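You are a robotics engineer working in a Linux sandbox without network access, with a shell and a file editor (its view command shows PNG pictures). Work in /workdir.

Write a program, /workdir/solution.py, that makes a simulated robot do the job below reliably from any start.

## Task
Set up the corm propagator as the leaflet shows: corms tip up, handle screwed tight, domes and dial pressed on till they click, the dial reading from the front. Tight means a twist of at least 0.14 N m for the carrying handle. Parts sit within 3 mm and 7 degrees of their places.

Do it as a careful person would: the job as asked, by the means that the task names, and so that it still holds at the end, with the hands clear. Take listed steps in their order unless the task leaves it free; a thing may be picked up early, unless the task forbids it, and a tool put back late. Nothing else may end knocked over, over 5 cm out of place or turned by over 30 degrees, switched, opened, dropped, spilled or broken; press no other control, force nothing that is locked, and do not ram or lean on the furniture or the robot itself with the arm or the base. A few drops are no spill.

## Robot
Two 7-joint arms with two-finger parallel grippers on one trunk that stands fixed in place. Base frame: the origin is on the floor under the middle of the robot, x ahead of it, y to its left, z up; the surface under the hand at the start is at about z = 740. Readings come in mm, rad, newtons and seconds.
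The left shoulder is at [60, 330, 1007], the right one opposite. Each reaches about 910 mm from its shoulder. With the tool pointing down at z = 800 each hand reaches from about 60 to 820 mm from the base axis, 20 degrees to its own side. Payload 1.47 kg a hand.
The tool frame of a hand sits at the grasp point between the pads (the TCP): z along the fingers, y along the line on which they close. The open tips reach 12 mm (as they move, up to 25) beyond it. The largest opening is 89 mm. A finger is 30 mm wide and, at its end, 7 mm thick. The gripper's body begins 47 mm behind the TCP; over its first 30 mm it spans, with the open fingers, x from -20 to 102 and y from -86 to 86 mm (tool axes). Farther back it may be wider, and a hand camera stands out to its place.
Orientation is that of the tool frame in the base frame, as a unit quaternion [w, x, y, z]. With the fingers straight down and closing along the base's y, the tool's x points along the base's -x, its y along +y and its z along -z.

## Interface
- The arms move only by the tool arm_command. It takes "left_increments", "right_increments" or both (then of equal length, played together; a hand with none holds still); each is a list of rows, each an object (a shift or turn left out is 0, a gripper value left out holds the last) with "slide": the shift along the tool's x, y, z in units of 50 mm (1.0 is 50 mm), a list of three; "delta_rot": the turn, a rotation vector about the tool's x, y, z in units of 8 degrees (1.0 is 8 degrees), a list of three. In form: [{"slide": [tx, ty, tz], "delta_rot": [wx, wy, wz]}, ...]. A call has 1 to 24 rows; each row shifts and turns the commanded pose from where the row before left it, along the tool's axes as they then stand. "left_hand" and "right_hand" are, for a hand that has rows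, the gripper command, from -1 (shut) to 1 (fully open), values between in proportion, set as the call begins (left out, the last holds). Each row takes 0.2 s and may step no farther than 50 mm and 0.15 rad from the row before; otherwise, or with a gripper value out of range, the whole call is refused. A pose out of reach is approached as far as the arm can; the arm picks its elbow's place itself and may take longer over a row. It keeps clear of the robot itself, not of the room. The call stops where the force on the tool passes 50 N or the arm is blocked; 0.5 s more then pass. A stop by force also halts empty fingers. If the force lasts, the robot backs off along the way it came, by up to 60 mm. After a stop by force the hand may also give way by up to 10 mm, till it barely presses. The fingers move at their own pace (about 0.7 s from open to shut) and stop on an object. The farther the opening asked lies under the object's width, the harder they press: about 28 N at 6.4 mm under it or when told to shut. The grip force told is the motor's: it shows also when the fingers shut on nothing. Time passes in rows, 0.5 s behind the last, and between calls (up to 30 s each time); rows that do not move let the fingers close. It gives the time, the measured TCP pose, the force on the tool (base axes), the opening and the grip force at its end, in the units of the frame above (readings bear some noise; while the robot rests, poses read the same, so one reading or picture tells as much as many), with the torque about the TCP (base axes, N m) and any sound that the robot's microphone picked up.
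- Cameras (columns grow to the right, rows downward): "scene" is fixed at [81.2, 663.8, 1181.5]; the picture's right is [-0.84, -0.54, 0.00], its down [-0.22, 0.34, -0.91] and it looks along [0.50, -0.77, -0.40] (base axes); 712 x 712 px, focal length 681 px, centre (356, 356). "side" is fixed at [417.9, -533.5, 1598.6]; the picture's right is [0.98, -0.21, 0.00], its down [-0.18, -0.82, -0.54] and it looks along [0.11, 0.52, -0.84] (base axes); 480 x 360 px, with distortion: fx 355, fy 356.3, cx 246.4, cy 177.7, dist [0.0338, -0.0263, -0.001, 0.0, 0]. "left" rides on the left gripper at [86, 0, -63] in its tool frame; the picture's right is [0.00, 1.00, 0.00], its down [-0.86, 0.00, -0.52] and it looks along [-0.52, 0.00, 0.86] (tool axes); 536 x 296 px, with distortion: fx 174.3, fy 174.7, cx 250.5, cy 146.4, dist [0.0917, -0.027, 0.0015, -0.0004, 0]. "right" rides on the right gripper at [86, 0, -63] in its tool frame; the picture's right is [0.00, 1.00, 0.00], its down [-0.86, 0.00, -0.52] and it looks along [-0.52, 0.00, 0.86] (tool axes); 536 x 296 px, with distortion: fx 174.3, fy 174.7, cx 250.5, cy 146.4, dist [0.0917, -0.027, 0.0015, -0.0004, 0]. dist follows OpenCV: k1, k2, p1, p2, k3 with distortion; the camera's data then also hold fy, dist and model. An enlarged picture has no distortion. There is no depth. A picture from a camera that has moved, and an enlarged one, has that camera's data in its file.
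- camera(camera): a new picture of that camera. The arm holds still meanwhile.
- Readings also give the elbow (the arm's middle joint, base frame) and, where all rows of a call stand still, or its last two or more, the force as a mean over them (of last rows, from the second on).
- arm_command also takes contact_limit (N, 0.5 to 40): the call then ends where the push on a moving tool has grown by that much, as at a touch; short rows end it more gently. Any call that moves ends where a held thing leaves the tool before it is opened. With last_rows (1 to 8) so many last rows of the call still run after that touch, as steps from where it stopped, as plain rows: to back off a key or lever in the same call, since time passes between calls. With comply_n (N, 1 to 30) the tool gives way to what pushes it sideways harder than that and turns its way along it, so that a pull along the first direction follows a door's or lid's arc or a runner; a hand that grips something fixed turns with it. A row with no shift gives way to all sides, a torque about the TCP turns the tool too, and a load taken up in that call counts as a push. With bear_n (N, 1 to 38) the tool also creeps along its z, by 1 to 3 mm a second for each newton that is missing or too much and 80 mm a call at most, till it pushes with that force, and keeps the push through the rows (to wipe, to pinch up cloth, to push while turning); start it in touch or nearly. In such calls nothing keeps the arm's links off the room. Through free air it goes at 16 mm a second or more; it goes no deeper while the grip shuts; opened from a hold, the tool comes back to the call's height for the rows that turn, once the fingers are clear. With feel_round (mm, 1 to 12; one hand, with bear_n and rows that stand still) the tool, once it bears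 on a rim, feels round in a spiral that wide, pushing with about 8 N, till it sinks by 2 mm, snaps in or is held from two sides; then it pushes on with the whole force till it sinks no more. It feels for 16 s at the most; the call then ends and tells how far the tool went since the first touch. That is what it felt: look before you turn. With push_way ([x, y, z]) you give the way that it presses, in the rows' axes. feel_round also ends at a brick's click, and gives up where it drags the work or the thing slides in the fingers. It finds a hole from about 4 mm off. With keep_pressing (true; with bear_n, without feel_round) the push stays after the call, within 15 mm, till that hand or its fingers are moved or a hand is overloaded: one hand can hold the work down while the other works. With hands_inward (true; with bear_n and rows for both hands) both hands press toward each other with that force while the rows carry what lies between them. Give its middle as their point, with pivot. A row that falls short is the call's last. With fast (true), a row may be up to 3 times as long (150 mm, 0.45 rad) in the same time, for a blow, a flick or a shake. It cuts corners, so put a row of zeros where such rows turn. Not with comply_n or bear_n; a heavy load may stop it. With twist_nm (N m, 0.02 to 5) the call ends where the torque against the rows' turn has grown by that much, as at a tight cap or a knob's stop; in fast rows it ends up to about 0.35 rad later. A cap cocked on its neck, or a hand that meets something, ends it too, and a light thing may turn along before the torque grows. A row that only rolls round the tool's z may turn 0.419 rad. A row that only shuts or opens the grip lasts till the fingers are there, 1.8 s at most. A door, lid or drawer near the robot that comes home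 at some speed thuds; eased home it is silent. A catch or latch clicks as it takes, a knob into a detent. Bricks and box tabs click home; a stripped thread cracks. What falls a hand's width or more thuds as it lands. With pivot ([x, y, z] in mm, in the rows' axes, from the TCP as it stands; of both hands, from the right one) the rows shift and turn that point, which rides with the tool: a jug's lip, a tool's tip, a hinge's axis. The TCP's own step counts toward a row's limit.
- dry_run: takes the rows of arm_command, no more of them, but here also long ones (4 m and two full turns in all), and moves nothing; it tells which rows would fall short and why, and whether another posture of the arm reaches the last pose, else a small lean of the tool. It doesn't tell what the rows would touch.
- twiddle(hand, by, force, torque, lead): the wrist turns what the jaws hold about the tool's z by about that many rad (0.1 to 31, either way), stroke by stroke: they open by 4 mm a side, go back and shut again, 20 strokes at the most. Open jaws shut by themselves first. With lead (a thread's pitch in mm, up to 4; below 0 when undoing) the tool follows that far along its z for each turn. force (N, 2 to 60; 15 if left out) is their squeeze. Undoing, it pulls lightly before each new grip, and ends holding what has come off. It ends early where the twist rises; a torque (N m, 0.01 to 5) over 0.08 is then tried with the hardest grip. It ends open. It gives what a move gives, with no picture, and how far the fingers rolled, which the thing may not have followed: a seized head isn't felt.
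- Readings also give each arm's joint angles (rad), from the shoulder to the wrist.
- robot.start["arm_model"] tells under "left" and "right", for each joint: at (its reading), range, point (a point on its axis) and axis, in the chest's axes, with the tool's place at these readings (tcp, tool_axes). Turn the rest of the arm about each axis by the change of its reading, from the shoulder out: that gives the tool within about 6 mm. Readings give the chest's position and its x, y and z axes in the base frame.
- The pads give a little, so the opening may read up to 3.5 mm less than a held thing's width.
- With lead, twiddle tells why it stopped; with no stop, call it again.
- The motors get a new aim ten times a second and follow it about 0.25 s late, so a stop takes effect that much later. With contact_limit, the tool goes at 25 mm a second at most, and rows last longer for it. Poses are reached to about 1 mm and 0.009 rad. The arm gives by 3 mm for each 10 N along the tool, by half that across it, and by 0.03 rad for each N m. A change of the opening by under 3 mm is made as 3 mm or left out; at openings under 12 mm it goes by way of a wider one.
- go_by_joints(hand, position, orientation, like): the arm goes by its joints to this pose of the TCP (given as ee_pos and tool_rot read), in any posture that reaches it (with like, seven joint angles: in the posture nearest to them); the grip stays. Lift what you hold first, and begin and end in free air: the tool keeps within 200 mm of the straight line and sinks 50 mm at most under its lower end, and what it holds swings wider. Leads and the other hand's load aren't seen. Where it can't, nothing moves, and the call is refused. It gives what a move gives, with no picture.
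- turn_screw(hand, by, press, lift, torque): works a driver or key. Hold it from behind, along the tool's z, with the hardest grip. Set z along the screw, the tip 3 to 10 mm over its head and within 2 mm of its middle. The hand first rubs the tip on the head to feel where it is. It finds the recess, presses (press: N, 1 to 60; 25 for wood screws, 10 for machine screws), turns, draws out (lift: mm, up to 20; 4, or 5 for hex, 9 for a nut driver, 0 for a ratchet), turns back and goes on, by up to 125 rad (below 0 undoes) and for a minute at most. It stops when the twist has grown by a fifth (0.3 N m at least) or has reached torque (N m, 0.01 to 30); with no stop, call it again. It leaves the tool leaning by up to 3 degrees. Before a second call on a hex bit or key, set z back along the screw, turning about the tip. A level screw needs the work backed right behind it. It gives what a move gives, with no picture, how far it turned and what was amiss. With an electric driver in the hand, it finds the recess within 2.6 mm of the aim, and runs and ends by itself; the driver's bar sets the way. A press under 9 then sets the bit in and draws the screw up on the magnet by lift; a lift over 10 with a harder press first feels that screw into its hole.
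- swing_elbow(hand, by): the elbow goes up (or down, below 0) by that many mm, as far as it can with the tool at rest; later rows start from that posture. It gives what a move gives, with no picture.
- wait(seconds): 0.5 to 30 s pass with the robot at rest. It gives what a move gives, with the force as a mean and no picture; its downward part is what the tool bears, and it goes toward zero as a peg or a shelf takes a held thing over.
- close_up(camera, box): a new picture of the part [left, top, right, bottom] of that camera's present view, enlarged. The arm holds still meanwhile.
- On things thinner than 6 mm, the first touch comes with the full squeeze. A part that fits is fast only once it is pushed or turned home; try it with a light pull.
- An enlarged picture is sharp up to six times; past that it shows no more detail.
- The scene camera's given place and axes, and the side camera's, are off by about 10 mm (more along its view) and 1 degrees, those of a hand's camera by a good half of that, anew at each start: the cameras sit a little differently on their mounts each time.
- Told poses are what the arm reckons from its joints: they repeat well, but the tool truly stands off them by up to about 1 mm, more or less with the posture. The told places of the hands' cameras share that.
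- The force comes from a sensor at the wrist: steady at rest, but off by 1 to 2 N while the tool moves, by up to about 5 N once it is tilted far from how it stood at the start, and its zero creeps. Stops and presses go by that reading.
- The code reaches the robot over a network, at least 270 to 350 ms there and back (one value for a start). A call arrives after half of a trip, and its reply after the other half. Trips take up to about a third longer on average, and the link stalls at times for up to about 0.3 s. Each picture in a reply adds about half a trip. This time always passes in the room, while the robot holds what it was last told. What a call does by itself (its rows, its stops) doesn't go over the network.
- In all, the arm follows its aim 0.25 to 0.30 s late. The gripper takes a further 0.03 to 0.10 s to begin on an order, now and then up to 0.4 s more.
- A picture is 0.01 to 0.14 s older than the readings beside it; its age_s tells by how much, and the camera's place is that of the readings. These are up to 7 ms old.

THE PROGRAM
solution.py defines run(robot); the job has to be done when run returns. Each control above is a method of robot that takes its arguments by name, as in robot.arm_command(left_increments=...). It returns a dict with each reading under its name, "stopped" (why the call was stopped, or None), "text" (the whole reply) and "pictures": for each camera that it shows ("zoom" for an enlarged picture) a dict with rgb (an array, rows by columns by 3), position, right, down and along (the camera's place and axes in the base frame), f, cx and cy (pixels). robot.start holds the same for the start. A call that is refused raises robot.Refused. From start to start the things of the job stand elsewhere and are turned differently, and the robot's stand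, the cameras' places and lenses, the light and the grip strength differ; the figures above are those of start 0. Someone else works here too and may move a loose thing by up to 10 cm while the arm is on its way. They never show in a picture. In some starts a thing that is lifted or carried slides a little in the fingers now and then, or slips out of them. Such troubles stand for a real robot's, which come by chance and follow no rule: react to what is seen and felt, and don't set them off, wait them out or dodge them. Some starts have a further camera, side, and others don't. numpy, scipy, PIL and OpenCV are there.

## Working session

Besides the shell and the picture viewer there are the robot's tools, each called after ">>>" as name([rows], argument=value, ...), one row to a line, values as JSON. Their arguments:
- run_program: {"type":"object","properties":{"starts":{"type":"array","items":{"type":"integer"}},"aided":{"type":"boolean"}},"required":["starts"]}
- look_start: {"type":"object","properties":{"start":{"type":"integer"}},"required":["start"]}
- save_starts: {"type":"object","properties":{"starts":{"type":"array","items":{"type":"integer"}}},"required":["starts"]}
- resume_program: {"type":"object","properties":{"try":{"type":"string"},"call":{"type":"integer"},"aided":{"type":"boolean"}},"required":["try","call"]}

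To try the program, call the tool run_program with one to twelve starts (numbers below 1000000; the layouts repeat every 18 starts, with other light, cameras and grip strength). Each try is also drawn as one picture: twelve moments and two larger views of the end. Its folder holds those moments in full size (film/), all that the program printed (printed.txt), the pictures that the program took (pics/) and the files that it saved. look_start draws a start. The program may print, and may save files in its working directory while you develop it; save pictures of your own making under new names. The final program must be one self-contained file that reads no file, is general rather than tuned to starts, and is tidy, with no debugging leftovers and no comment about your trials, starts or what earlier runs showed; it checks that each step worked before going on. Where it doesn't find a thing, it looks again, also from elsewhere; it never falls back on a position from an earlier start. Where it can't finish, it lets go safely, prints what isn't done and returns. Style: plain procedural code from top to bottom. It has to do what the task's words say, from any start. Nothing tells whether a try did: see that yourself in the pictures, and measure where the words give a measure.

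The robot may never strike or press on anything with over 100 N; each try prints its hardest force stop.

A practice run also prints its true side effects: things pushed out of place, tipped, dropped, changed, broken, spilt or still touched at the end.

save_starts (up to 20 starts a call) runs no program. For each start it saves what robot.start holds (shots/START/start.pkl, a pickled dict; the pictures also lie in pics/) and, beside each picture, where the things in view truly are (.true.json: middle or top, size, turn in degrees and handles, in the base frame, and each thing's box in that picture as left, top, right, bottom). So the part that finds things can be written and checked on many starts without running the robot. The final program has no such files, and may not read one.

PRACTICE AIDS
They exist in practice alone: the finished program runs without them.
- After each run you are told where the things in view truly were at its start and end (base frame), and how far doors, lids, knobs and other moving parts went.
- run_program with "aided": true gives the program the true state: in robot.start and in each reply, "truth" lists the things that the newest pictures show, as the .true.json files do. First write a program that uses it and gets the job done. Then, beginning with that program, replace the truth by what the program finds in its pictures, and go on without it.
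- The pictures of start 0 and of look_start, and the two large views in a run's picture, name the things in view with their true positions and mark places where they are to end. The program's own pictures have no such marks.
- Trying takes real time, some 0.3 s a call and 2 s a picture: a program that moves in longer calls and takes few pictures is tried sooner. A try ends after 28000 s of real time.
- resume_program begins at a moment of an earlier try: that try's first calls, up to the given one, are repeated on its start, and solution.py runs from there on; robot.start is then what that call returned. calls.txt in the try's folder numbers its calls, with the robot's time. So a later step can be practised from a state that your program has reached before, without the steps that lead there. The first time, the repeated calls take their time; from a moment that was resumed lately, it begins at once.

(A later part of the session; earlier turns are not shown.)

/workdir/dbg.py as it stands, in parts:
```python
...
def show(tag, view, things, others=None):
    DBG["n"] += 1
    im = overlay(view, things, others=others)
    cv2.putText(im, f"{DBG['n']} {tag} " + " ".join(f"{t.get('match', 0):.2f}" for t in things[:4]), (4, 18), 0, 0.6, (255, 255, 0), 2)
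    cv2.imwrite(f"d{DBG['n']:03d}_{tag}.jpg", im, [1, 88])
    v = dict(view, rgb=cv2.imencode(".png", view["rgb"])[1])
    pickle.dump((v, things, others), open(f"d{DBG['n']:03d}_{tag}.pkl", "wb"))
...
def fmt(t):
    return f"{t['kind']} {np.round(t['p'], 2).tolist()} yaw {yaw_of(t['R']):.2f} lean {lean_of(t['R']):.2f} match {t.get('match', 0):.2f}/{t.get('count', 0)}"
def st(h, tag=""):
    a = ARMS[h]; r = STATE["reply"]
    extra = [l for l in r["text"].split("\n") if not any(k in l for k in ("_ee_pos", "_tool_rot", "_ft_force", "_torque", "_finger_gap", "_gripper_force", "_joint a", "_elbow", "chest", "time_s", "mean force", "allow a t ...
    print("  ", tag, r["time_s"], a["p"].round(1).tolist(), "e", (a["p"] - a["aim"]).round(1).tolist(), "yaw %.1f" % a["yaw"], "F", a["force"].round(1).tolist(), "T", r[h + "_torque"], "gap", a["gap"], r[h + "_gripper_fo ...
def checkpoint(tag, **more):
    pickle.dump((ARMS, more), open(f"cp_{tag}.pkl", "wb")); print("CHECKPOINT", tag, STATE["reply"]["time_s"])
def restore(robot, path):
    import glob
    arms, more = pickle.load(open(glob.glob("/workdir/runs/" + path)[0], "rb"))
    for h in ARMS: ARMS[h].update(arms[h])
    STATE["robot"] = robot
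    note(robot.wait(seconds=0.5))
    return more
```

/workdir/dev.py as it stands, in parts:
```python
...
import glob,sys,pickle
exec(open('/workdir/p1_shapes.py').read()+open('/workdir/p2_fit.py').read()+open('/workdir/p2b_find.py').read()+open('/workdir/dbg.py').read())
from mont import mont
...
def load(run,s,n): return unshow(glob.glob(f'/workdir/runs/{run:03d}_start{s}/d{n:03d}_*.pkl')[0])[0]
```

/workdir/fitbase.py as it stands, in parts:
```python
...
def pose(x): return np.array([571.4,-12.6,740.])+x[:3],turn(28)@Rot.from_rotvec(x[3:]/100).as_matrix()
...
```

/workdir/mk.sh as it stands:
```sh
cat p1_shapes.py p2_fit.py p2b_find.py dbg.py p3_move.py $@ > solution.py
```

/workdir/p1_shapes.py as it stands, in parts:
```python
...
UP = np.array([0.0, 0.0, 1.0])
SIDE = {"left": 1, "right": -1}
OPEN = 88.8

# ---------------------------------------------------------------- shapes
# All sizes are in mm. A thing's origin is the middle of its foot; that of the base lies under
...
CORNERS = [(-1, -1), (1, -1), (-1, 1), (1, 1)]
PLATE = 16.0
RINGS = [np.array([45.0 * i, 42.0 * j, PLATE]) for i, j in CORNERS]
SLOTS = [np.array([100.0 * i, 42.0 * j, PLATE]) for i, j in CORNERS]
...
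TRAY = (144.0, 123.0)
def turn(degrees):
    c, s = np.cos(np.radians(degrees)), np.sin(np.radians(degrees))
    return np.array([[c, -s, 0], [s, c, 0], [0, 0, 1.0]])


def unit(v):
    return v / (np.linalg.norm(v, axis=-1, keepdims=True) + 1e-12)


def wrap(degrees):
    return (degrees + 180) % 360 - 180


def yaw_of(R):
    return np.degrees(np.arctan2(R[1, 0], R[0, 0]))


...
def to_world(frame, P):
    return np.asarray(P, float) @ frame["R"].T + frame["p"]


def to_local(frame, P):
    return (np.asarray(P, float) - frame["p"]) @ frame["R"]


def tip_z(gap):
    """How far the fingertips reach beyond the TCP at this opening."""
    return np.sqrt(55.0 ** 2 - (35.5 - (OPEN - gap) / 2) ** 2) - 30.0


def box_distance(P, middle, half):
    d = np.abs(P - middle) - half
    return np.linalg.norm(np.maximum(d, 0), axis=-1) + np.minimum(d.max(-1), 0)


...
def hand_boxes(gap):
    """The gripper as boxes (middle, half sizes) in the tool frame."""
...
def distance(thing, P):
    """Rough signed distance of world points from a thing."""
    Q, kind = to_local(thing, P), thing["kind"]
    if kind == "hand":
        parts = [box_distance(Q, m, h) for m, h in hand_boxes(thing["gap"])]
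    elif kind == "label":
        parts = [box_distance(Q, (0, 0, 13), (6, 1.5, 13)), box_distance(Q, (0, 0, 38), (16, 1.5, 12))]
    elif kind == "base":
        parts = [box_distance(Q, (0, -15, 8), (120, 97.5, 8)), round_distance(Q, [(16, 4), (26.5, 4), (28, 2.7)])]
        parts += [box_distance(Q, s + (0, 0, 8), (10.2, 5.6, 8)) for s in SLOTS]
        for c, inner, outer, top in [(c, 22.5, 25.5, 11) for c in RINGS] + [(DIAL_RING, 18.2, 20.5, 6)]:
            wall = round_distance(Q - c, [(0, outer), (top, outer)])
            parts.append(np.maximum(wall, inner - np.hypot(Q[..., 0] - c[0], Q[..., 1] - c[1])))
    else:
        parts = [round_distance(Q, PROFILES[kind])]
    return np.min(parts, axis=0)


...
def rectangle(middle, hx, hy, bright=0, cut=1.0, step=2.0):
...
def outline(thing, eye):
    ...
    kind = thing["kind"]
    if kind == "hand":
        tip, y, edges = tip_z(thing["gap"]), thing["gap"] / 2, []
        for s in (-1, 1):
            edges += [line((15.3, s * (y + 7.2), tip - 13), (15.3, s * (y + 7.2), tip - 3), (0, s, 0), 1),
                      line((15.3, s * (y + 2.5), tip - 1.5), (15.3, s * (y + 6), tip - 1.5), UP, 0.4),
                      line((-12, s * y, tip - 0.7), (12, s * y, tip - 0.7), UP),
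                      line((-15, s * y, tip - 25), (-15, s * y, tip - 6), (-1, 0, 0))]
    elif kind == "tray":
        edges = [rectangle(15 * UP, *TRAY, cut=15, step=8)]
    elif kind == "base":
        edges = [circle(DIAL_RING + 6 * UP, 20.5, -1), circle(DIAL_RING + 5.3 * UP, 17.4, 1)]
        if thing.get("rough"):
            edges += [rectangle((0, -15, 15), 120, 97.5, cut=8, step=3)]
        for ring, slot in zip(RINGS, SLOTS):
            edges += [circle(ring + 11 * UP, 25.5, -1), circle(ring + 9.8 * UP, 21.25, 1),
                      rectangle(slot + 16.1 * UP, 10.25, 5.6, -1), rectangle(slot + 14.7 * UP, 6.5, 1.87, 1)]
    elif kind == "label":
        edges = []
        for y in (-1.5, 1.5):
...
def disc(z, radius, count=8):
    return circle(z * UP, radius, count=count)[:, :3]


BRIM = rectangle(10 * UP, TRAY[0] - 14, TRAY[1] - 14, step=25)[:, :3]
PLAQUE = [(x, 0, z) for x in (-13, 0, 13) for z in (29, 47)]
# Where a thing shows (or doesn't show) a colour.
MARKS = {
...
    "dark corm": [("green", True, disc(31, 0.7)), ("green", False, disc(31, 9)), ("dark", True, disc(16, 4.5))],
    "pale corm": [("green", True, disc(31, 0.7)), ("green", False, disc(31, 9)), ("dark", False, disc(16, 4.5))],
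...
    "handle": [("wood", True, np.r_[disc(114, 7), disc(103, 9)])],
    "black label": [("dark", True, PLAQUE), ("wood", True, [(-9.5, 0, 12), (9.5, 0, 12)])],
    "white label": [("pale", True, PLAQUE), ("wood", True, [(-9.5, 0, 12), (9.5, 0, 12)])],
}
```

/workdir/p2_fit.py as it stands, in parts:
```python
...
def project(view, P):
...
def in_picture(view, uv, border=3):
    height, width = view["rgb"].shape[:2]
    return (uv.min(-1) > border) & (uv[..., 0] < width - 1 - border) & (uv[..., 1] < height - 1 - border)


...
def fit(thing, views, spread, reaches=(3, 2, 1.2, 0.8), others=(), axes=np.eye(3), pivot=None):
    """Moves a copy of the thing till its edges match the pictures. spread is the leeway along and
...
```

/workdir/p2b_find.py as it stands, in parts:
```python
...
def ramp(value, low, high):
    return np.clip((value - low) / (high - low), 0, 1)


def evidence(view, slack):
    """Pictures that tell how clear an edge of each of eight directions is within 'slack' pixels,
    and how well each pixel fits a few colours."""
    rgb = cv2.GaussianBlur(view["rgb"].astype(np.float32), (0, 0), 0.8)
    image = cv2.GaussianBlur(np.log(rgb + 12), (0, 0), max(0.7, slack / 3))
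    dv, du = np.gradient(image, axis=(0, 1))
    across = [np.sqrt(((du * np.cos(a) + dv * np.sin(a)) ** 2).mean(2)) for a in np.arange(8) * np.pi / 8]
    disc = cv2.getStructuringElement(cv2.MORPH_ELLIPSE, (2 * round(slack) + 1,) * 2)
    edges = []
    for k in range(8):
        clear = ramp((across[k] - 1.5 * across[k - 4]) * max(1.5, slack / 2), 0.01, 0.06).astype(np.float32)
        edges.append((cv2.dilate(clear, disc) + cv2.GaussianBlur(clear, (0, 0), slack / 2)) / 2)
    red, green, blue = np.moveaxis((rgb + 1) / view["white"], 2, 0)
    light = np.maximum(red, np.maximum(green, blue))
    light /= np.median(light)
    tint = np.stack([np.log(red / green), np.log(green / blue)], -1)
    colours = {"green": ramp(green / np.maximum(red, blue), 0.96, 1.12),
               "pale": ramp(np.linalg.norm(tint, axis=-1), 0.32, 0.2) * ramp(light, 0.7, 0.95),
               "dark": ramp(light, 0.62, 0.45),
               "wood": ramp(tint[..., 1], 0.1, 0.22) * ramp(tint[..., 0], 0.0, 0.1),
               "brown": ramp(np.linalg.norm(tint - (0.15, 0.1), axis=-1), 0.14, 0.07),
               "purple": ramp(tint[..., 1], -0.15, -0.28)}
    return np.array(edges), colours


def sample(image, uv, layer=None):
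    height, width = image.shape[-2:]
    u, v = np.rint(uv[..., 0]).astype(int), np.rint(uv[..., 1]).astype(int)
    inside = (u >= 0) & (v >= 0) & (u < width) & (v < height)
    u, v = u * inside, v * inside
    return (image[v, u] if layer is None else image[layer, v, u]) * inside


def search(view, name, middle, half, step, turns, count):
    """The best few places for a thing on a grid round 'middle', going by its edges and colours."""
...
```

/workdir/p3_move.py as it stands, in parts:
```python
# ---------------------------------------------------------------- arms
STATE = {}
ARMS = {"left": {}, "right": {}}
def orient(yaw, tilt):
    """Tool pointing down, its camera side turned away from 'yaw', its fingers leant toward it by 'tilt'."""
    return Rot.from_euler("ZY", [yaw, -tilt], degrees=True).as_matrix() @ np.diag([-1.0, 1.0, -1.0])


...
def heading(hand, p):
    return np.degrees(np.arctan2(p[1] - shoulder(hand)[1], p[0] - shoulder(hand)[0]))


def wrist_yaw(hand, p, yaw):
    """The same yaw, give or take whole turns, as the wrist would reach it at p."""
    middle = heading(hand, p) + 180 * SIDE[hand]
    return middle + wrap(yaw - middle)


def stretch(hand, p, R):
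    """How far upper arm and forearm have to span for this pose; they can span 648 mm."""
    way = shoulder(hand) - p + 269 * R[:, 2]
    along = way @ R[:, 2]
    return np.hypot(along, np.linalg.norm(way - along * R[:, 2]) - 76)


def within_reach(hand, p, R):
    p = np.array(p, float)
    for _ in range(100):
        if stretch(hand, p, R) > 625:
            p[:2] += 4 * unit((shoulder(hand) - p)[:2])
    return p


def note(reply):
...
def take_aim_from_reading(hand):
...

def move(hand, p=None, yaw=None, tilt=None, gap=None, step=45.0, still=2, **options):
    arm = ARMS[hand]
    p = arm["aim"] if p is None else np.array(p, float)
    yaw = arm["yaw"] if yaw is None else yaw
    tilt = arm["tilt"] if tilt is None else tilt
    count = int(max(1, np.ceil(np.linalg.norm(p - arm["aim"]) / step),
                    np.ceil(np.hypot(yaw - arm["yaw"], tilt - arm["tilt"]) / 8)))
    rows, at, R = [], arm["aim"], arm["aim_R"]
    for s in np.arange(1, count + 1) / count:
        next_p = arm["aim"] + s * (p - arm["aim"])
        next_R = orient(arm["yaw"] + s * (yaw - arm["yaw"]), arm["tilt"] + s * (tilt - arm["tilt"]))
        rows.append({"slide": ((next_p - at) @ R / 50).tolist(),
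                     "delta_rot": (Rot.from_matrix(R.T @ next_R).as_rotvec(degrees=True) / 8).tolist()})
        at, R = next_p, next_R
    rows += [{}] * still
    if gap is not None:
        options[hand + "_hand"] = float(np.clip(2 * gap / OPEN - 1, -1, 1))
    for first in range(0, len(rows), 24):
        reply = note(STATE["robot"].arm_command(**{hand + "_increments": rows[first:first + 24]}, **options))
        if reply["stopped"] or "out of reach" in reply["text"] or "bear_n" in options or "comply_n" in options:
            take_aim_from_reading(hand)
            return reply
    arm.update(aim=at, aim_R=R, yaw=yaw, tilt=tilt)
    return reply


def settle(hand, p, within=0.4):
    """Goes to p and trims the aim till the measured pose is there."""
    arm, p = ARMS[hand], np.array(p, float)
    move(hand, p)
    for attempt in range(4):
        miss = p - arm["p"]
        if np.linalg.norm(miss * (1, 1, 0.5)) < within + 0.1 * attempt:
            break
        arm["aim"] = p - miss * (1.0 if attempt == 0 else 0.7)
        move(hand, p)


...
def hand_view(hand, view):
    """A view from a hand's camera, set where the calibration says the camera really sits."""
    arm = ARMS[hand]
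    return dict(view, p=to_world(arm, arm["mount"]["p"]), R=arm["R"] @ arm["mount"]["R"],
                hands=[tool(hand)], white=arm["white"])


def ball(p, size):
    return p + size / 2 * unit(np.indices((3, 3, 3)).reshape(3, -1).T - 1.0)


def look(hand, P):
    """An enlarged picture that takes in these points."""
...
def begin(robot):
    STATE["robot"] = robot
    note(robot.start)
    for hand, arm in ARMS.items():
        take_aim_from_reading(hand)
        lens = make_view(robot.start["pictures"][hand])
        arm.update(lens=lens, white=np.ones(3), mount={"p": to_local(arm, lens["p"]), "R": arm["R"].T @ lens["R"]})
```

View /workdir/v/s.png

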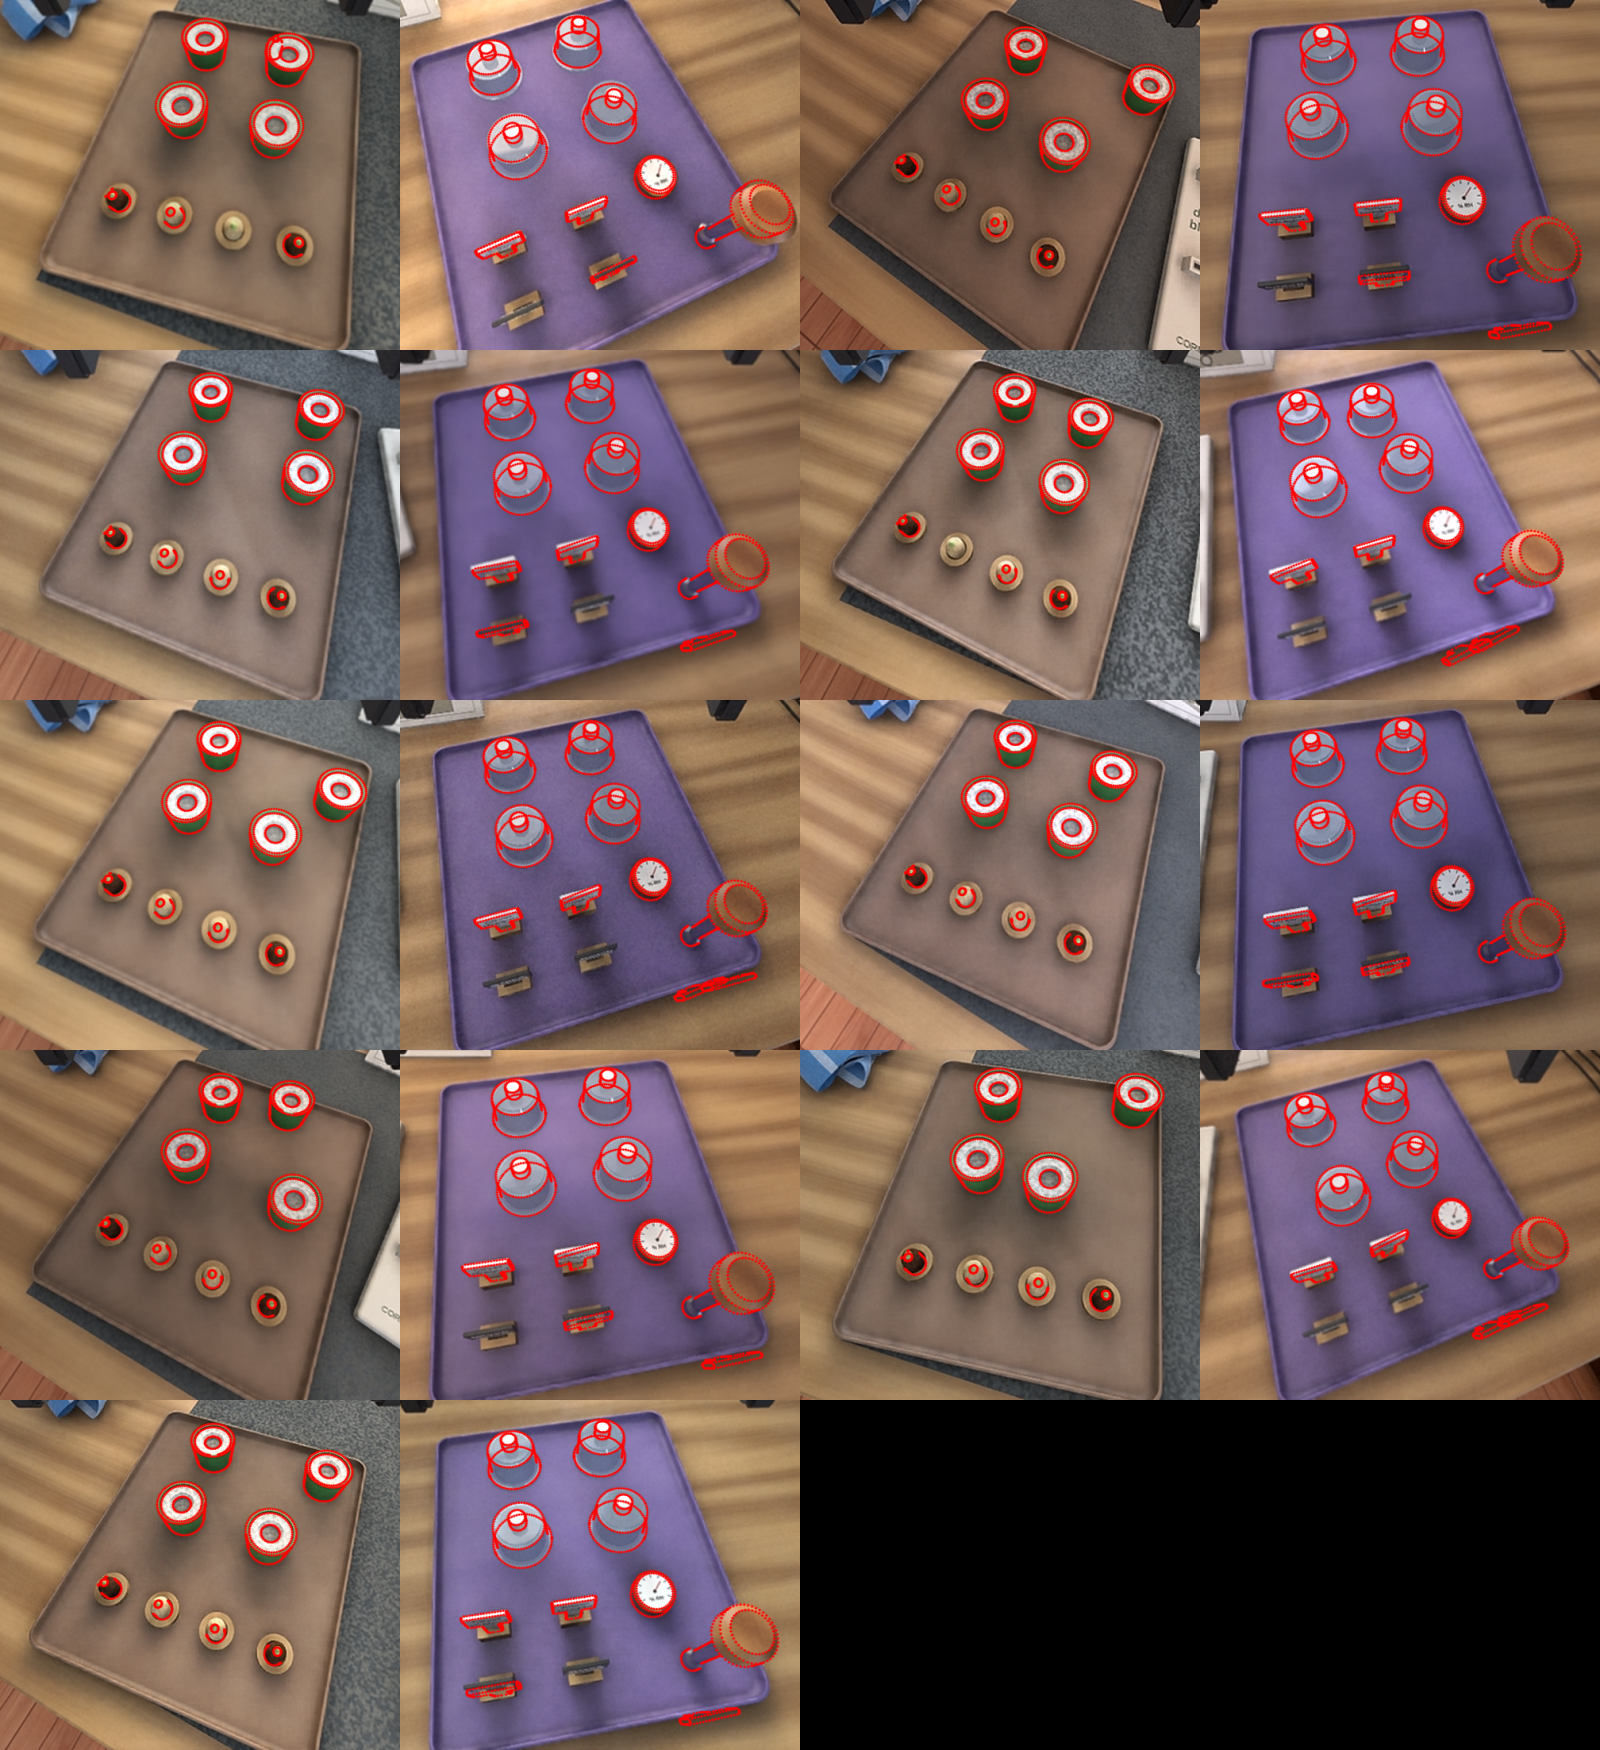

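```bash
cd /workdir; python3 - <<'EOF'
s=open('/workdir/p1_shapes.py').read()
a=s.index('MARKS = {')
s=s[:a]+'''MARKS = {
    "brown tray": [("brown", True, BRIM)],
    "purple tray": [("purple", True, BRIM)],
    "base": [("pale", True, disc(16, 78, 16))],
    "cup": [("green", True, disc(35, 22, 12)), ("pale", True, disc(34, 15))],
    "dark corm": SPROUT + [("dark", True, disc(16, 4.5))],
    "pale corm": SPROUT + [("dark", False, disc(16, 4.5)), ("wood", True, disc(16, 4.5))],
    "dome": [("pale", True, disc(52, 3.5)), ("green", False, disc(36, 21)), ("wood", False, disc(38, 15))],
    "dial": [("pale", True, disc(17.3, 11.5)), ("pale", False, disc(17.3, 20))],
    "handle": [("wood", True, np.r_[disc(114, 7), disc(103, 9)])],
    "black label": HOLDER + [("dark", True, PLAQUE)],
    "white label": HOLDER + [("pale", True, PLAQUE)],
}
'''
s=s.replace('# Where a thing shows','''SPROUT = [("green", True, disc(31, 0.7)), ("green", False, disc(31, 9))]
HOLDER = [("wood", True, [(x, y, 10) for x in (-9, 9) for y in (-4, 4)]), ("wood", False, [(-20, 0, 10), (20, 0, 10)])]
# Where a thing shows''')
s=s.replace('''    elif kind == "label":
        parts =''','''    elif kind == "tray":
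        parts = [box_distance(Q, (0, 0, 7), TRAY + (7,))]
    elif kind == "label":
        parts =''')
s=s.replace('OPEN = 88.8\n','OPEN = 88.8\nTABLE = 740.0\n')
open('/workdir/p1_shapes.py','w').write(s)
s=open('/workdir/p2b_find.py').read()
s=s.replace('ramp(light, 0.62, 0.45)','ramp(light, 0.75, 0.5)')
s+='''

def needle_yaw(view, dial):
    """Which way the dial is turned; its red needle stands 45 degrees to the right of the face's top."""
    angles = np.arange(0, 360, 2.0)
    spokes = np.array([[turn(a) @ (r, 0, 0) for r in np.arange(3, 10.5, 0.5)] for a in angles])
    uv = project(view, dial["p"] + 17.4 * dial["R"][:, 2] + spokes)
    red, green, blue = (sample(view["rgb"][..., k], uv) / view["white"][k] + 1 for k in range(3))
    redness = np.log(2 * red / (green + blue)).mean(1)
    redness = np.maximum(redness - (np.median(redness) + redness.max()) / 2, 0)
    return np.degrees(np.angle(redness @ np.exp(1j * np.radians(angles)))) - 45, redness.max()


def table_edge(view, tray):
    """The x of the table's front edge: the first clear change of colour before the tray."""
    front = to_world(tray, [(-TRAY[0], -TRAY[1], 0), (-TRAY[0], TRAY[1], 0)])[:, 0].min()
    xs = front - np.arange(10, 80.0)
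    strip = np.stack(np.broadcast_arrays(xs[:, None], tray["p"][1] + np.arange(-100, 100, 4), TABLE), -1)
    uv = project(view, strip)
    colour = np.log(np.median([sample(view["rgb"][..., k], uv) for k in range(3)], 2) + 5.0)
    tint = ndimage.gaussian_filter1d(colour - colour.mean(0), 2, order=1)
    change = np.linalg.norm(tint, axis=0) * in_picture(view, uv).all(1)
    return xs[change.argmax()] if change.max() > 0.012 else front - 20
'''
open('/workdir/p2b_find.py','w').write(s)
EOF
cat > p4_plan.py <<'EOF'


# ---------------------------------------------------------------- keeping clear
def seated():
    base = STATE["base"]
    return [dict(part, p=to_world(base, part["p"]), R=base["R"] @ part["R"]) for part in STATE["seated"]]


def carried(hand):
    arm = ARMS[hand]
    return dict(arm["held"], p=to_world(arm, arm["held"]["p"]), R=arm["R"] @ arm["held"]["R"])


def columns(but=None):
    """All that stands on the table as upright cylinders (x, y, top, radius), except at one spot."""
    trays = list(STATE["trays"].values())
    found = [(max(tray["p"][0] for tray in trays) + TRAY[0] + 25 + 9000, 0, 1100, 9000)]
    for thing in [STATE["base"]] + trays + seated() + sum(STATE["loose"].values(), []):
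        found += [tuple(to_world(thing, c[:3])) + (c[3],) for c in COLUMNS[thing["kind"]]]
    found = np.array(found)
    return found if but is None else found[np.linalg.norm(found[:, :2] - but[:2], axis=1) > 17]


def hand_points(gap, held=None):
    """Points all over the gripper and what it holds, in the tool frame."""
    points = []
    for middle, half in hand_boxes(gap):
        ticks = [np.linspace(-h, h, int(h / 5) + 2) for h in half[:2]] + [[half[2], max(-half[2], half[2] - 20)]]
        points.append(middle + np.stack(np.meshgrid(*ticks), -1).reshape(-1, 3))
    if held:
        points.append(to_world(held, disc(0, max(c[3] + np.hypot(c[0], c[1]) for c in COLUMNS[held["kind"]]), 16)))
    return np.vstack(points)


def clearance(points, p, R, things):
    things = things[np.linalg.norm(things[:, :2] - p[:2], axis=1) - things[:, 3] < 190]
    P = (points @ R.T + p)[:, None]
    beside = np.hypot(P[..., 0] - things[:, 0], P[..., 1] - things[:, 1]) - things[:, 3]
    return np.min(np.maximum(beside, P[..., 2] - things[:, 2]), initial=99)


def travel(hand, p, yaw, tilt, gap=None):
    """Goes up, across and down to a pose, no higher than it takes to clear everything."""
    arm, p = ARMS[hand], np.array(p, float)
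    yaw, R = wrist_yaw(hand, p, yaw), orient(yaw, tilt)
    points, things = hand_points(max(arm["gap"], gap or 0), arm.get("held")), columns()
    for z in np.arange(max(arm["aim"][2], p[2]), 1100, 8):
        start = within_reach(hand, np.r_[arm["aim"][:2], z], arm["aim_R"])
        end = within_reach(hand, np.r_[p[:2], z], R)
        shares = np.linspace(0, 1, int(np.linalg.norm(end - start) / 15 + abs(yaw - arm["yaw"]) / 10) + 2)
        if all(clearance(points, start + s * (end - start), orient(arm["yaw"] + s * (yaw - arm["yaw"]),
                         arm["tilt"] + s * (tilt - arm["tilt"])), things) > 12 for s in shares):
            break
    legs = [(start, arm["yaw"], arm["tilt"], None), (end, yaw, tilt, gap), (p, yaw, tilt, None)]
    for i, (q, q_yaw, q_tilt, q_gap) in enumerate(legs):
        if i == 1 or np.linalg.norm(q - arm["aim"]) > 0.5:
            reply = move(hand, q, q_yaw, q_tilt, q_gap, step=30 if arm.get("held") else 45)
            st(hand, "travel")  #dbg
            if reply["stopped"]:
                return False
    return True


def rise(hand, by, **options):
    arm = ARMS[hand]
    return move(hand, within_reach(hand, arm["aim"] + by * UP, arm["aim_R"], 642), **options)


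def park(hand):
    """Takes the hand out of the way, and straightens out an arm that has wound itself up."""
    arm, p, yaw = ARMS[hand], np.array([340, 430 * SIDE[hand], 1010.0]), 50 * SIDE[hand]
    if np.linalg.norm(arm["p"] - p) > 20:
        travel(hand, p, yaw, 0) if "base" in STATE and len(STATE["trays"]) == 2 else move(hand, p, yaw, 0)
    if abs(arm["joints"][2]) > 1.0:
        x, y, z, w = Rot.from_matrix(arm["R"]).as_quat()
        like = [-np.radians(SIDE[hand] * heading(hand, p)), 0.1, 0, 2.2, 0, 1.2, -2.6]
        note(STATE["robot"].go_by_joints(hand=hand, position=p.tolist(), orientation=[w, x, y, z], like=like))
        take_aim_from_reading(hand)
        st(hand, "unwound")  #dbg


def use(hand):
    """Makes room for this hand."""
    park("left" if hand == "right" else "right")
    if abs(ARMS[hand]["joints"][2]) > 1.0:
        park(hand)


def grip_point(thing, yaw, tilt):
    """Where the TCP goes to hold a thing that stands upright."""
    tips, width, _ = GRIPS[thing["kind"]]
    lean = np.sin(np.radians(tilt))
    return thing["p"] + turn(yaw) @ (20 * lean, 0, tips + 15 * abs(lean)) - tip_z(width) * orient(yaw, tilt)[:, 2]


def comfort(hand, thing, yaw, tilt, points, things):
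    """How good a pose for taking or leaving a thing is; below -50 it can't be used."""
    p, R = grip_point(thing, yaw, tilt), orient(yaw, tilt)
    span = stretch(hand, p + 45 * UP, R)
    roll = abs(wrap(yaw - heading(hand, p) - 180))
    if span > 642 or roll > 165:
        return -99
    room = clearance(points, p, R, things)
    return min(room, 14) - 0.25 * max(span - 605, 0) - 0.2 * max(roll - 155, 0) - 0.01 * (180 - roll) - 99 * (room < 1.5)


def plan(parts, goal):
    """The part, hand, tilt and the two yaws that make the easiest move to the goal."""
    kind, best = goal["kind"], (-50, None)
    points, at_goal = hand_points(GRIPS[kind][2]), columns(goal["p"])
    for hand in ARMS:
        for tilt in [0] if kind == "handle" else [0, 5, -5, 10, -10, 15, -15, 20, -20, 25, -25, 30, -30]:
            if 28 - 0.5 * abs(tilt) < best[0]:
                break
            yaws = yaw_of(goal["R"]) + np.arange(0, 360, 180 if kind == "label" else 10)
            if kind == "handle":
                yaws = np.array([heading(hand, goal["p"]) - 22])
            ends = np.array([comfort(hand, goal, yaw, tilt, points, at_goal) for yaw in yaws])
            for part in parts if ends.max() > -50 else []:
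                at_part = columns(part["p"])
                own = yaw_of(part["R"]) + np.arange(0, 360, 180 if kind == "label" else 10)
                starts = np.array([comfort(hand, part, yaw, tilt, points, at_part) for yaw in own])
                score = starts[:, None] + ends - 0.5 * abs(tilt) - 99 * (kind == "dial" and 1 - np.eye(36))
                i, j = np.unravel_index(score.argmax(), score.shape)
                if score[i, j] > best[0]:
                    best = (score[i, j], (part, hand, tilt, own[i], yaws[j]))
    print("plan", kind, round(best[0], 1), best[1] and (best[1][0]["p"].round(), best[1][1:]))  #dbg
    return best[1]
EOF
python3 - <<'EOF'
s=open('/workdir/p1_shapes.py').read()
s+='''# Upright cylinders (x, y, top, radius) that a thing fits in.
COLUMNS = {
    "cup": [(0, 0, 36, 23.5)],
    "corm": [(0, 0, 25, 8), (0, 0, 34, 3)],
    "dome": [(0, 0, 6, 27), (0, 0, 40, 23.5), (0, 0, 52, 7)],
    "dial": [(0, 0, 17.3, 17)],
    "handle": [(0, 0, 115, 15)],
    "label": [(x, 0, 50, 3) for x in range(-14, 15, 7)] + [(-5, 0, 16, 9), (5, 0, 16, 9)],
    "tray": [(x, y, 15, 3) for x, y, _ in rectangle(0, TRAY[0] - 3, TRAY[1] - 3, step=12)[:, :3]],
    "base": [(0, 0, 28, 4), (0, -90, 22, 20.5)] + [(x, y, 27, 25.5) for x, y, _ in RINGS]
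            + [(x + shift, y, 32, 7.5) for x, y, _ in SLOTS for shift in (-5, 5)],
}
# How a thing is held: height of the fingertips over its foot, its width there, opening on the way to it.
GRIPS = {"handle": (92.5, 29.6, 48), "dial": (8.5, 33.6, 46), "cup": (22, 46.1, 62), "corm": (12.5, 15.7, 28),
         "dome": (42, 14.1, 28), "label": (34, 2.9, 16), "slot": (3, 11.2, 26)}
'''
open('/workdir/p1_shapes.py','w').write(s)
s=open('/workdir/p3_move.py').read()
s=s.replace('def within_reach(hand, p, R):','def within_reach(hand, p, R, span=635):').replace('> 625:','> span:').replace('range(100)','range(200)').replace('+= 4 * unit','+= 2 * unit')
s=s.replace('STATE = {}','STATE = {"trays": {}, "loose": {}, "seated": []}')
open('/workdir/p3_move.py','w').write(s)
EOF
cat > p5_look.py <<'EOF'


# ---------------------------------------------------------------- looking round
KIT = {"brown tray": {"cup": 4, "dark corm": 2, "pale corm": 2},
       "purple tray": {"dial": 1, "handle": 1, "dome": 4, "white label": 2, "black label": 2}}
NEAR_HAND = {"brown tray": "left", "purple tray": "right"}
LEAST_SCORE = {"cup": 0.45, "dial": 0.55, "handle": 0.4, "dome": 0.48, "corm": 0.27, "label": 0.2}
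# Swing of the hand, and how far it stands back and up, for a first look and for further ones.
VIEWPOINTS = [(20, 110, 255), (50, 110, 255), (25, 60, 215), (80, 100, 290)]


def look_from(hand, target, swing, back, height, tilt=12):
    yaw = heading(hand, target) + SIDE[hand] * swing
    p = within_reach(hand, target + turn(yaw) @ (-back, 0, height), orient(yaw, tilt), 625)
    if len(STATE["trays"]) == 2:
        travel(hand, p, yaw, tilt, OPEN)
    else:
        move(hand, p, wrist_yaw(hand, p, yaw), tilt, OPEN)


def match_fingers(hand, picture, shifts):
    """Shifts the camera's mount till the fingers are where the picture shows them."""
    arm, origin = ARMS[hand], {"kind": "hand", "p": np.zeros(3), "R": np.eye(3), "gap": picture["hands"][0]["gap"]}
    view = dict(picture, **arm["mount"])
    fingers = max((fit(dict(origin, p=np.array(shift, float)), [view], (8, 8, 8, 0, 0, 0.7), (4, 2.5, 1.5, 0.8))
                   for shift in shifts), key=lambda f: f["match"])
    arm["mount"] = {"p": to_local(fingers, view["p"]), "R": fingers["R"].T @ view["R"]}
    show("fingers", dict(picture, **arm["mount"]), [dict(origin, match=fingers["match"])]); print(hand, "mount", arm["mount"]["p"].round(2), "%.2f" % fingers["match"])  #dbg
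    return fingers["match"]


def spot_base(view, middle, half):
    """The base, if the picture shows it within 'half' of 'middle'."""
    found = search(view, "base", np.r_[middle[:2], TABLE], (half, half), 6, [turn(a) for a in range(0, 360, 5)], 3)
    fits = []
    for base in found:
        parts = [dict(part, p=to_world(base, part["p"]), R=base["R"] @ part["R"]) for part in STATE["seated"]]
        fits.append(fit(base, [view], (10, 10, 3, 0, 0, 5), (7, 4, 2.5, 1.5), parts))
    base = max(fits, key=lambda b: b["match"] * b["score"])
    show("spot", view, [base]); print("spot", [(round(float(b["score"]), 2), round(b["match"], 2)) for b in fits], fmt(base))  #dbg
    return base if base["match"] > 0.55 and base["score"] > 0.25 else None


def calibrate(hand):
    """Finds out how the hand's camera sits: its place from the fingers, its lean from the level base."""
    arm, middle = ARMS[hand], np.array([640, 30, TABLE])
    for swing, _, _ in VIEWPOINTS:
        pictures = []
        for back, height in ((260, 300), (150, 290)):
            look_from(hand, middle, swing, back, height, 0)
            pictures.append(look(hand, to_world(arm, ball(0, 85))))
        fingers = dict(pictures[0], rgb=np.max([view["rgb"] for view in pictures], 0))
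        if match_fingers(hand, fingers, 7 * (np.indices((3, 3, 3)).reshape(3, -1).T - 1)) < 0.7:
            continue
        base = spot_base(look(hand, ball(middle, 500)), middle, 220)
        if not base:
            continue
        look_from(hand, base["p"], swing, 50, 190, 5)
        view = look(hand, to_world(base, rectangle((0, -15, 25), 115, 90)[:, :3]))
        for reaches in ((7, 4, 2.5, 1.5, 1), (3, 1.5, 1), (1.5, 1)):
            base = fit(base, [view], (10, 10, 10, 1, 1, 3), reaches)
            level = Rot.align_vectors([UP], [base["R"][:, 2]])[0].as_matrix()
            arm["mount"]["R"] = arm["R"].T @ level @ view["R"]
            match_fingers(hand, fingers, [(0, 0, 0)])
            before, view = view, hand_view(hand, view)
            base = dict(base, p=to_world(view, to_local(before, base["p"])), R=view["R"] @ before["R"].T @ base["R"])
        show("cal", view, [base]); print("cal", fmt(base))  #dbg
        if base["match"] > 0.7:
            uv = project(view, to_world(base, disc(PLATE, 78, 60)))
            white = np.median([sample(view["rgb"][..., k], uv[in_picture(view, uv)]) for k in range(3)], 1)
            arm["white"] = white / white.mean()
            STATE["base"] = dict(base, R=turn(yaw_of(base["R"])))
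            return
    raise RuntimeError("the base wasn't found, or the %s camera couldn't be set by it" % hand)


def find_tray(name):
    hand = NEAR_HAND[name]
    middle = np.array([STATE["base"]["p"][0] - 30, STATE["base"]["p"][1] + 290 * SIDE[hand], TABLE])
    for swing, _, _ in VIEWPOINTS:
        look_from(hand, middle, swing, 130, 310, 0)
        view = look(hand, ball(middle, 600))
        tray = search(view, name, middle, (160, 140), 6, [turn(a) for a in range(-24, 25, 4)], 1)[0]
        tray = fit(tray, [view], (10, 10, 0, 0, 0, 5), (8, 5, 3, 2))
        show("tray", view, [tray]); print(name, fmt(tray), tray["score"], table_edge(view, tray))  #dbg
        if tray["score"] > 0.5 and tray["match"] > 0.6:
            STATE["trays"][name] = dict(tray, edge=table_edge(view, tray))
            return
    raise RuntimeError("the %s wasn't found" % name)


def survey(tray_name, viewpoint):
    """Looks over a tray and notes the loose parts that stand there."""
    hand, tray = NEAR_HAND[tray_name], STATE["trays"][tray_name]
    use(hand)
    look_from(hand, tray["p"], *viewpoint)
    half = np.add(TRAY, -10 if viewpoint == VIEWPOINTS[0] else 60)
    view = look(hand, to_world(tray, [(i * half[0], j * half[1], z) for i, j in CORNERS for z in (0, 50)]))
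    found = []
    for name, count in KIT[tray_name].items():
        count -= sum(part["name"] == name for part in STATE["seated"])
        turns = [turn(90 + a) for a in ((-20, 0, 20) if "label" in name else (0,))]
        for part in search(view, name, tray["p"] + 4 * UP, half + 5, 3, turns, count + 3) if count else []:
            sight = part["p"] + 15 * UP + np.arange(-150, 150, 4)[:, None] * unit(part["p"] + 15 * UP - view["p"])
            taken = any(distance(other, sight).min() < 1 for other in found + seated())
            part = fit(part, [view], (4, 4, 0, 0, 0, 10 * ("label" in name)), (3, 2, 1.5))
            print("   ", name, part["p"].round(), "%.2f %.2f" % (part["score"], part["match"]), taken, count) if part["score"] > 0.7 * LEAST_SCORE[part["kind"]] and count and not taken and (part["score"] < 1.3 * LEAST_SCORE[part["kind"]]) else 0  #dbg
            if count and not taken and part["score"] > LEAST_SCORE[part["kind"]] and part["match"] > 0.4:
                found.append(dict(part, R=turn(needle_yaw(view, part)[0])) if name == "dial" else part)
                count -= 1
        print("    missing", name, count) if count else 0  #dbg
    show("survey", view, found)  #dbg
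    STATE["loose"][tray_name] = found


def find_base(hand):
    """Looks for the base again, round where it was last seen."""
    for swing, _, _ in VIEWPOINTS:
        look_from(hand, STATE["base"]["p"], swing, 60, 260, 5)
        view = look(hand, ball(STATE["base"]["p"], 380))
        base = fit(STATE["base"], [view], (10, 10, 0.5, 0, 0, 5), (7, 4, 2.5, 1.5), seated())
        show("refind", view, [base]); print("refind", fmt(base))  #dbg
        base = base if base["match"] > 0.75 else spot_base(view, STATE["base"]["p"], 130)
        if base:
            STATE["base"] = base
            return
    raise RuntimeError("the base wasn't found again")
EOF
cat > p6_base.py <<'EOF'


# ---------------------------------------------------------------- setting the base straight
def base_at(middle, yaw):
    """The base with the middle of its plate at that spot."""
    return {"kind": "base", "p": np.r_[middle[:2], TABLE] + turn(yaw) @ (0, 15, 0), "R": turn(yaw)}


def way_home():
    """Poses that lead the base, between the trays, to the table's edge with its front toward the robot."""
    base, trays = STATE["base"], STATE["trays"].values()
    edge = max(STATE["trays"]["purple tray"]["edge"], 350)
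    ys = np.arange(*sorted(tray["p"][1] for tray in trays), 2)

    def room(P):
        return min(distance(tray, P).min() for tray in trays)

    plate = rectangle((0, -15, 8), 120, 97.5, step=15)[:, :3]
    spare = np.array([room(to_world(base_at((edge + 104, y), -90), plate)) for y in ys])
    home = (edge + 104, min(ys[spare >= min(spare.max(), 14)], key=abs), -90)
    yaw = -90 + wrap(yaw_of(base["R"]) + 90)
    stops = [np.r_[to_world(base, (0, -15, 0))[:2], yaw], home]
    if abs(yaw + 90) > 12:
        spot = max(((x, y) for x in edge + np.arange(130, 200, 10) for y in ys), key=lambda q: room(np.r_[q, TABLE + 8]))
        stops[1:1] = [spot + (yaw,), spot + (-90,)]
        print("turning room", room(np.r_[spot, TABLE + 8]) - 153)  #dbg
    way = [stops[0]]
    for a, b in zip(np.array(stops), np.array(stops[1:])):
        way += list(np.linspace(a, b, int(np.linalg.norm((b - a) * (1, 1, 2)) / 12) + 2)[1:])
    return np.array(way)


def slot_grip(pose, slot, flip, tilt):
    """TCP and yaw for holding the base by a label slot; pose is the plate's middle and its yaw."""
    yaw = pose[2] + flip
    return grip_point({"kind": "slot", "p": to_world(base_at(pose, pose[2]), slot)}, yaw, tilt), yaw


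def drag_base():
    """Slides the base home, as far as one grip on a label slot will do. Tells whether it was home already."""
    way = way_home()
    print("base from", way[0].round(1), "to", way[-1].round(1), len(way))  #dbg
    if way[0, 0] < way[-1, 0] + 8 and way[0, 0] > way[-1, 0] - 12 and abs(way[0, 1] - way[-1, 1]) < 10 and abs(way[0, 2] + 90) < 5:
        return True
    options, points = [], hand_points(GRIPS["slot"][2])
    for hand in ARMS:
        for slot in SLOTS:
            for flip, tilt in [(f, t) for f in (0, 180) for t in (0, 15, -15)]:
                grips = [slot_grip(pose, slot, flip, tilt) for pose in way]
                whole = wrist_yaw(hand, *grips[0]) - grips[0][1]
                spans = [stretch(hand, p + 40 * UP, orient(yaw, tilt)) for p, yaw in grips]
                rolls = [abs(yaw + whole - heading(hand, p) - 180 * SIDE[hand]) for p, yaw in grips]
                count = int(np.argmax(np.r_[(np.array(spans) > 635) | (np.array(rolls) > 162), True]))
                things = columns(to_world(STATE["base"], slot))
                if count > 1 and clearance(points, grips[0][0], orient(grips[0][1], tilt), things) > 4:
                    options.append((count - max(spans[:count]) / 1000 - abs(tilt) / 20, count, hand, slot, flip, tilt))
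    if not options:
        raise RuntimeError("the base is out of reach")
    _, count, hand, slot, flip, tilt = max(options, key=lambda option: option[0])
    print("drag", count, hand, slot, flip, tilt)  #dbg
    arm = ARMS[hand]
    use(hand)
    p, yaw = slot_grip(way[0], slot, flip, tilt)
    travel(hand, p + 45 * UP, yaw, tilt, GRIPS["slot"][2])
    if see_base(hand, to_world(STATE["base"], slot)):
        start = np.r_[to_world(STATE["base"], (0, -15, 0))[:2], way[0, 2] + wrap(yaw_of(STATE["base"]["R"]) - way[0, 2])]
        p, yaw = slot_grip(start, slot, flip, tilt)
        whole = wrist_yaw(hand, p, yaw) - yaw
        move(hand, p + 25 * UP, yaw + whole)
        if not move(hand, p, step=4, contact_limit=6)["stopped"]:
            move(hand, gap=0)
            st(hand, "slot shut")  #dbg
            if abs(arm["gap"] - GRIPS["slot"][1]) < 2.5:
                grips = [slot_grip(pose, slot, flip, tilt) for pose in way[1:count]]
                follow(hand, [(p, yaw + whole, tilt) for p, yaw in grips])
                st(hand, "dragged")  #dbg
                STATE["base"] = base_at(way[count - 1], way[count - 1, 2])
        move(hand, gap=GRIPS["slot"][2])
        rise(hand, 40)
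    find_base(hand)
    return False


def see_base(hand, spot):
    """Takes a close look at the base round a spot, and tells whether it is about where it was."""
    others = seated() + ([carried(hand)] if ARMS[hand].get("held") else [])
    view = look(hand, ball(spot, 170))
    base = fit(STATE["base"], [view], (4, 4, 0.7, 0.1, 0.1, 1.5), (5, 3, 2, 1.2, 0.8), others)
    show("base", view, [base], others); print("see", fmt(base), "moved", (base["p"] - STATE["base"]["p"]).round(1))  #dbg
    if base["match"] > 0.6:
        STATE["base"] = dict(base, R=turn(yaw_of(base["R"])))
    return base["match"] > 0.6
EOF
python3 - <<'EOF'
s=open('/workdir/p3_move.py').read()
a=s.index('def move('); b=s.index('def settle(')
s=s[:a]+'''def follow(hand, poses, gap=None, still=2, **options):
    """Leads the hand through (position, yaw, tilt) poses, a row each."""
    arm = ARMS[hand]
    rows, at, R = [], arm["aim"], arm["aim_R"]
    for p, yaw, tilt in poses:
        rows.append({"slide": ((p - at) @ R / 50).tolist(),
                     "delta_rot": (Rot.from_matrix(R.T @ orient(yaw, tilt)).as_rotvec(degrees=True) / 8).tolist()})
        at, R = p, orient(yaw, tilt)
    rows += [{}] * still
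    if gap is not None:
        options[hand + "_hand"] = float(np.clip(2 * gap / OPEN - 1, -1, 1))
    for first in range(0, len(rows), 24):
        reply = note(STATE["robot"].arm_command(**{hand + "_increments": rows[first:first + 24]}, **options))
        if reply["stopped"] or "out of reach" in reply["text"] or "bear_n" in options:
            take_aim_from_reading(hand)
            return reply
    arm.update(aim=at, aim_R=R, yaw=yaw, tilt=tilt)
    return reply


def move(hand, p=None, yaw=None, tilt=None, gap=None, step=45.0, **options):
    """Goes straight to a pose; what is left out stays as it is."""
    arm = ARMS[hand]
    start = np.r_[arm["aim"], arm["yaw"], arm["tilt"]]
    end = np.r_[start[:3] if p is None else p, start[3] if yaw is None else yaw, start[4] if tilt is None else tilt]
    count = int(max(1, np.ceil(np.linalg.norm((end - start)[:3]) / step), np.ceil(np.linalg.norm((end - start)[3:]) / 7.5)))
    return follow(hand, [(q[:3], q[3], q[4]) for q in np.linspace(start, end, count + 1)[1:]], gap, **options)


'''+s[b:]
open('/workdir/p3_move.py','w').write(s)
EOF
cat > x12.py <<'EOF'


def run(robot):
    begin(robot)
    for hand in ARMS:
        park(hand)
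    for name, hand in NEAR_HAND.items():
        use(hand)
        calibrate(hand)
        find_tray(name)
    for name in ("purple tray", "brown tray"):
        survey(name, VIEWPOINTS[0])
    for attempt in range(5):
        if drag_base(): break
    checkpoint("home")
EOF
python3 - <<'EOF'
s=open('/workdir/dbg.py').read()
a=s.index('def checkpoint')
s=s[:a]+'''def checkpoint(tag, **more):
    pickle.dump((ARMS, {k: v for k, v in STATE.items() if k not in ("robot", "reply")}, more), open(f"cp_{tag}.pkl", "wb")); print("CHECKPOINT", tag, STATE["reply"]["time_s"])
def restore(robot, path):
    import glob
    arms, state, more = pickle.load(open(glob.glob("/workdir/runs/" + path)[0], "rb"))
    for h in ARMS: ARMS[h].update(arms[h])
    STATE.update(state); STATE["robot"] = robot
    note(robot.wait(seconds=0.5))
    return more
'''
open('/workdir/dbg.py','w').write(s)
EOF
echo 'cat p1_shapes.py p2_fit.py p2b_find.py dbg.py p3_move.py p4_plan.py p5_look.py p6_base.py $@ > solution.py; python3 -m py_compile solution.py' > mk.sh; sh mk.sh x12.py
```

```text
(no output)
```

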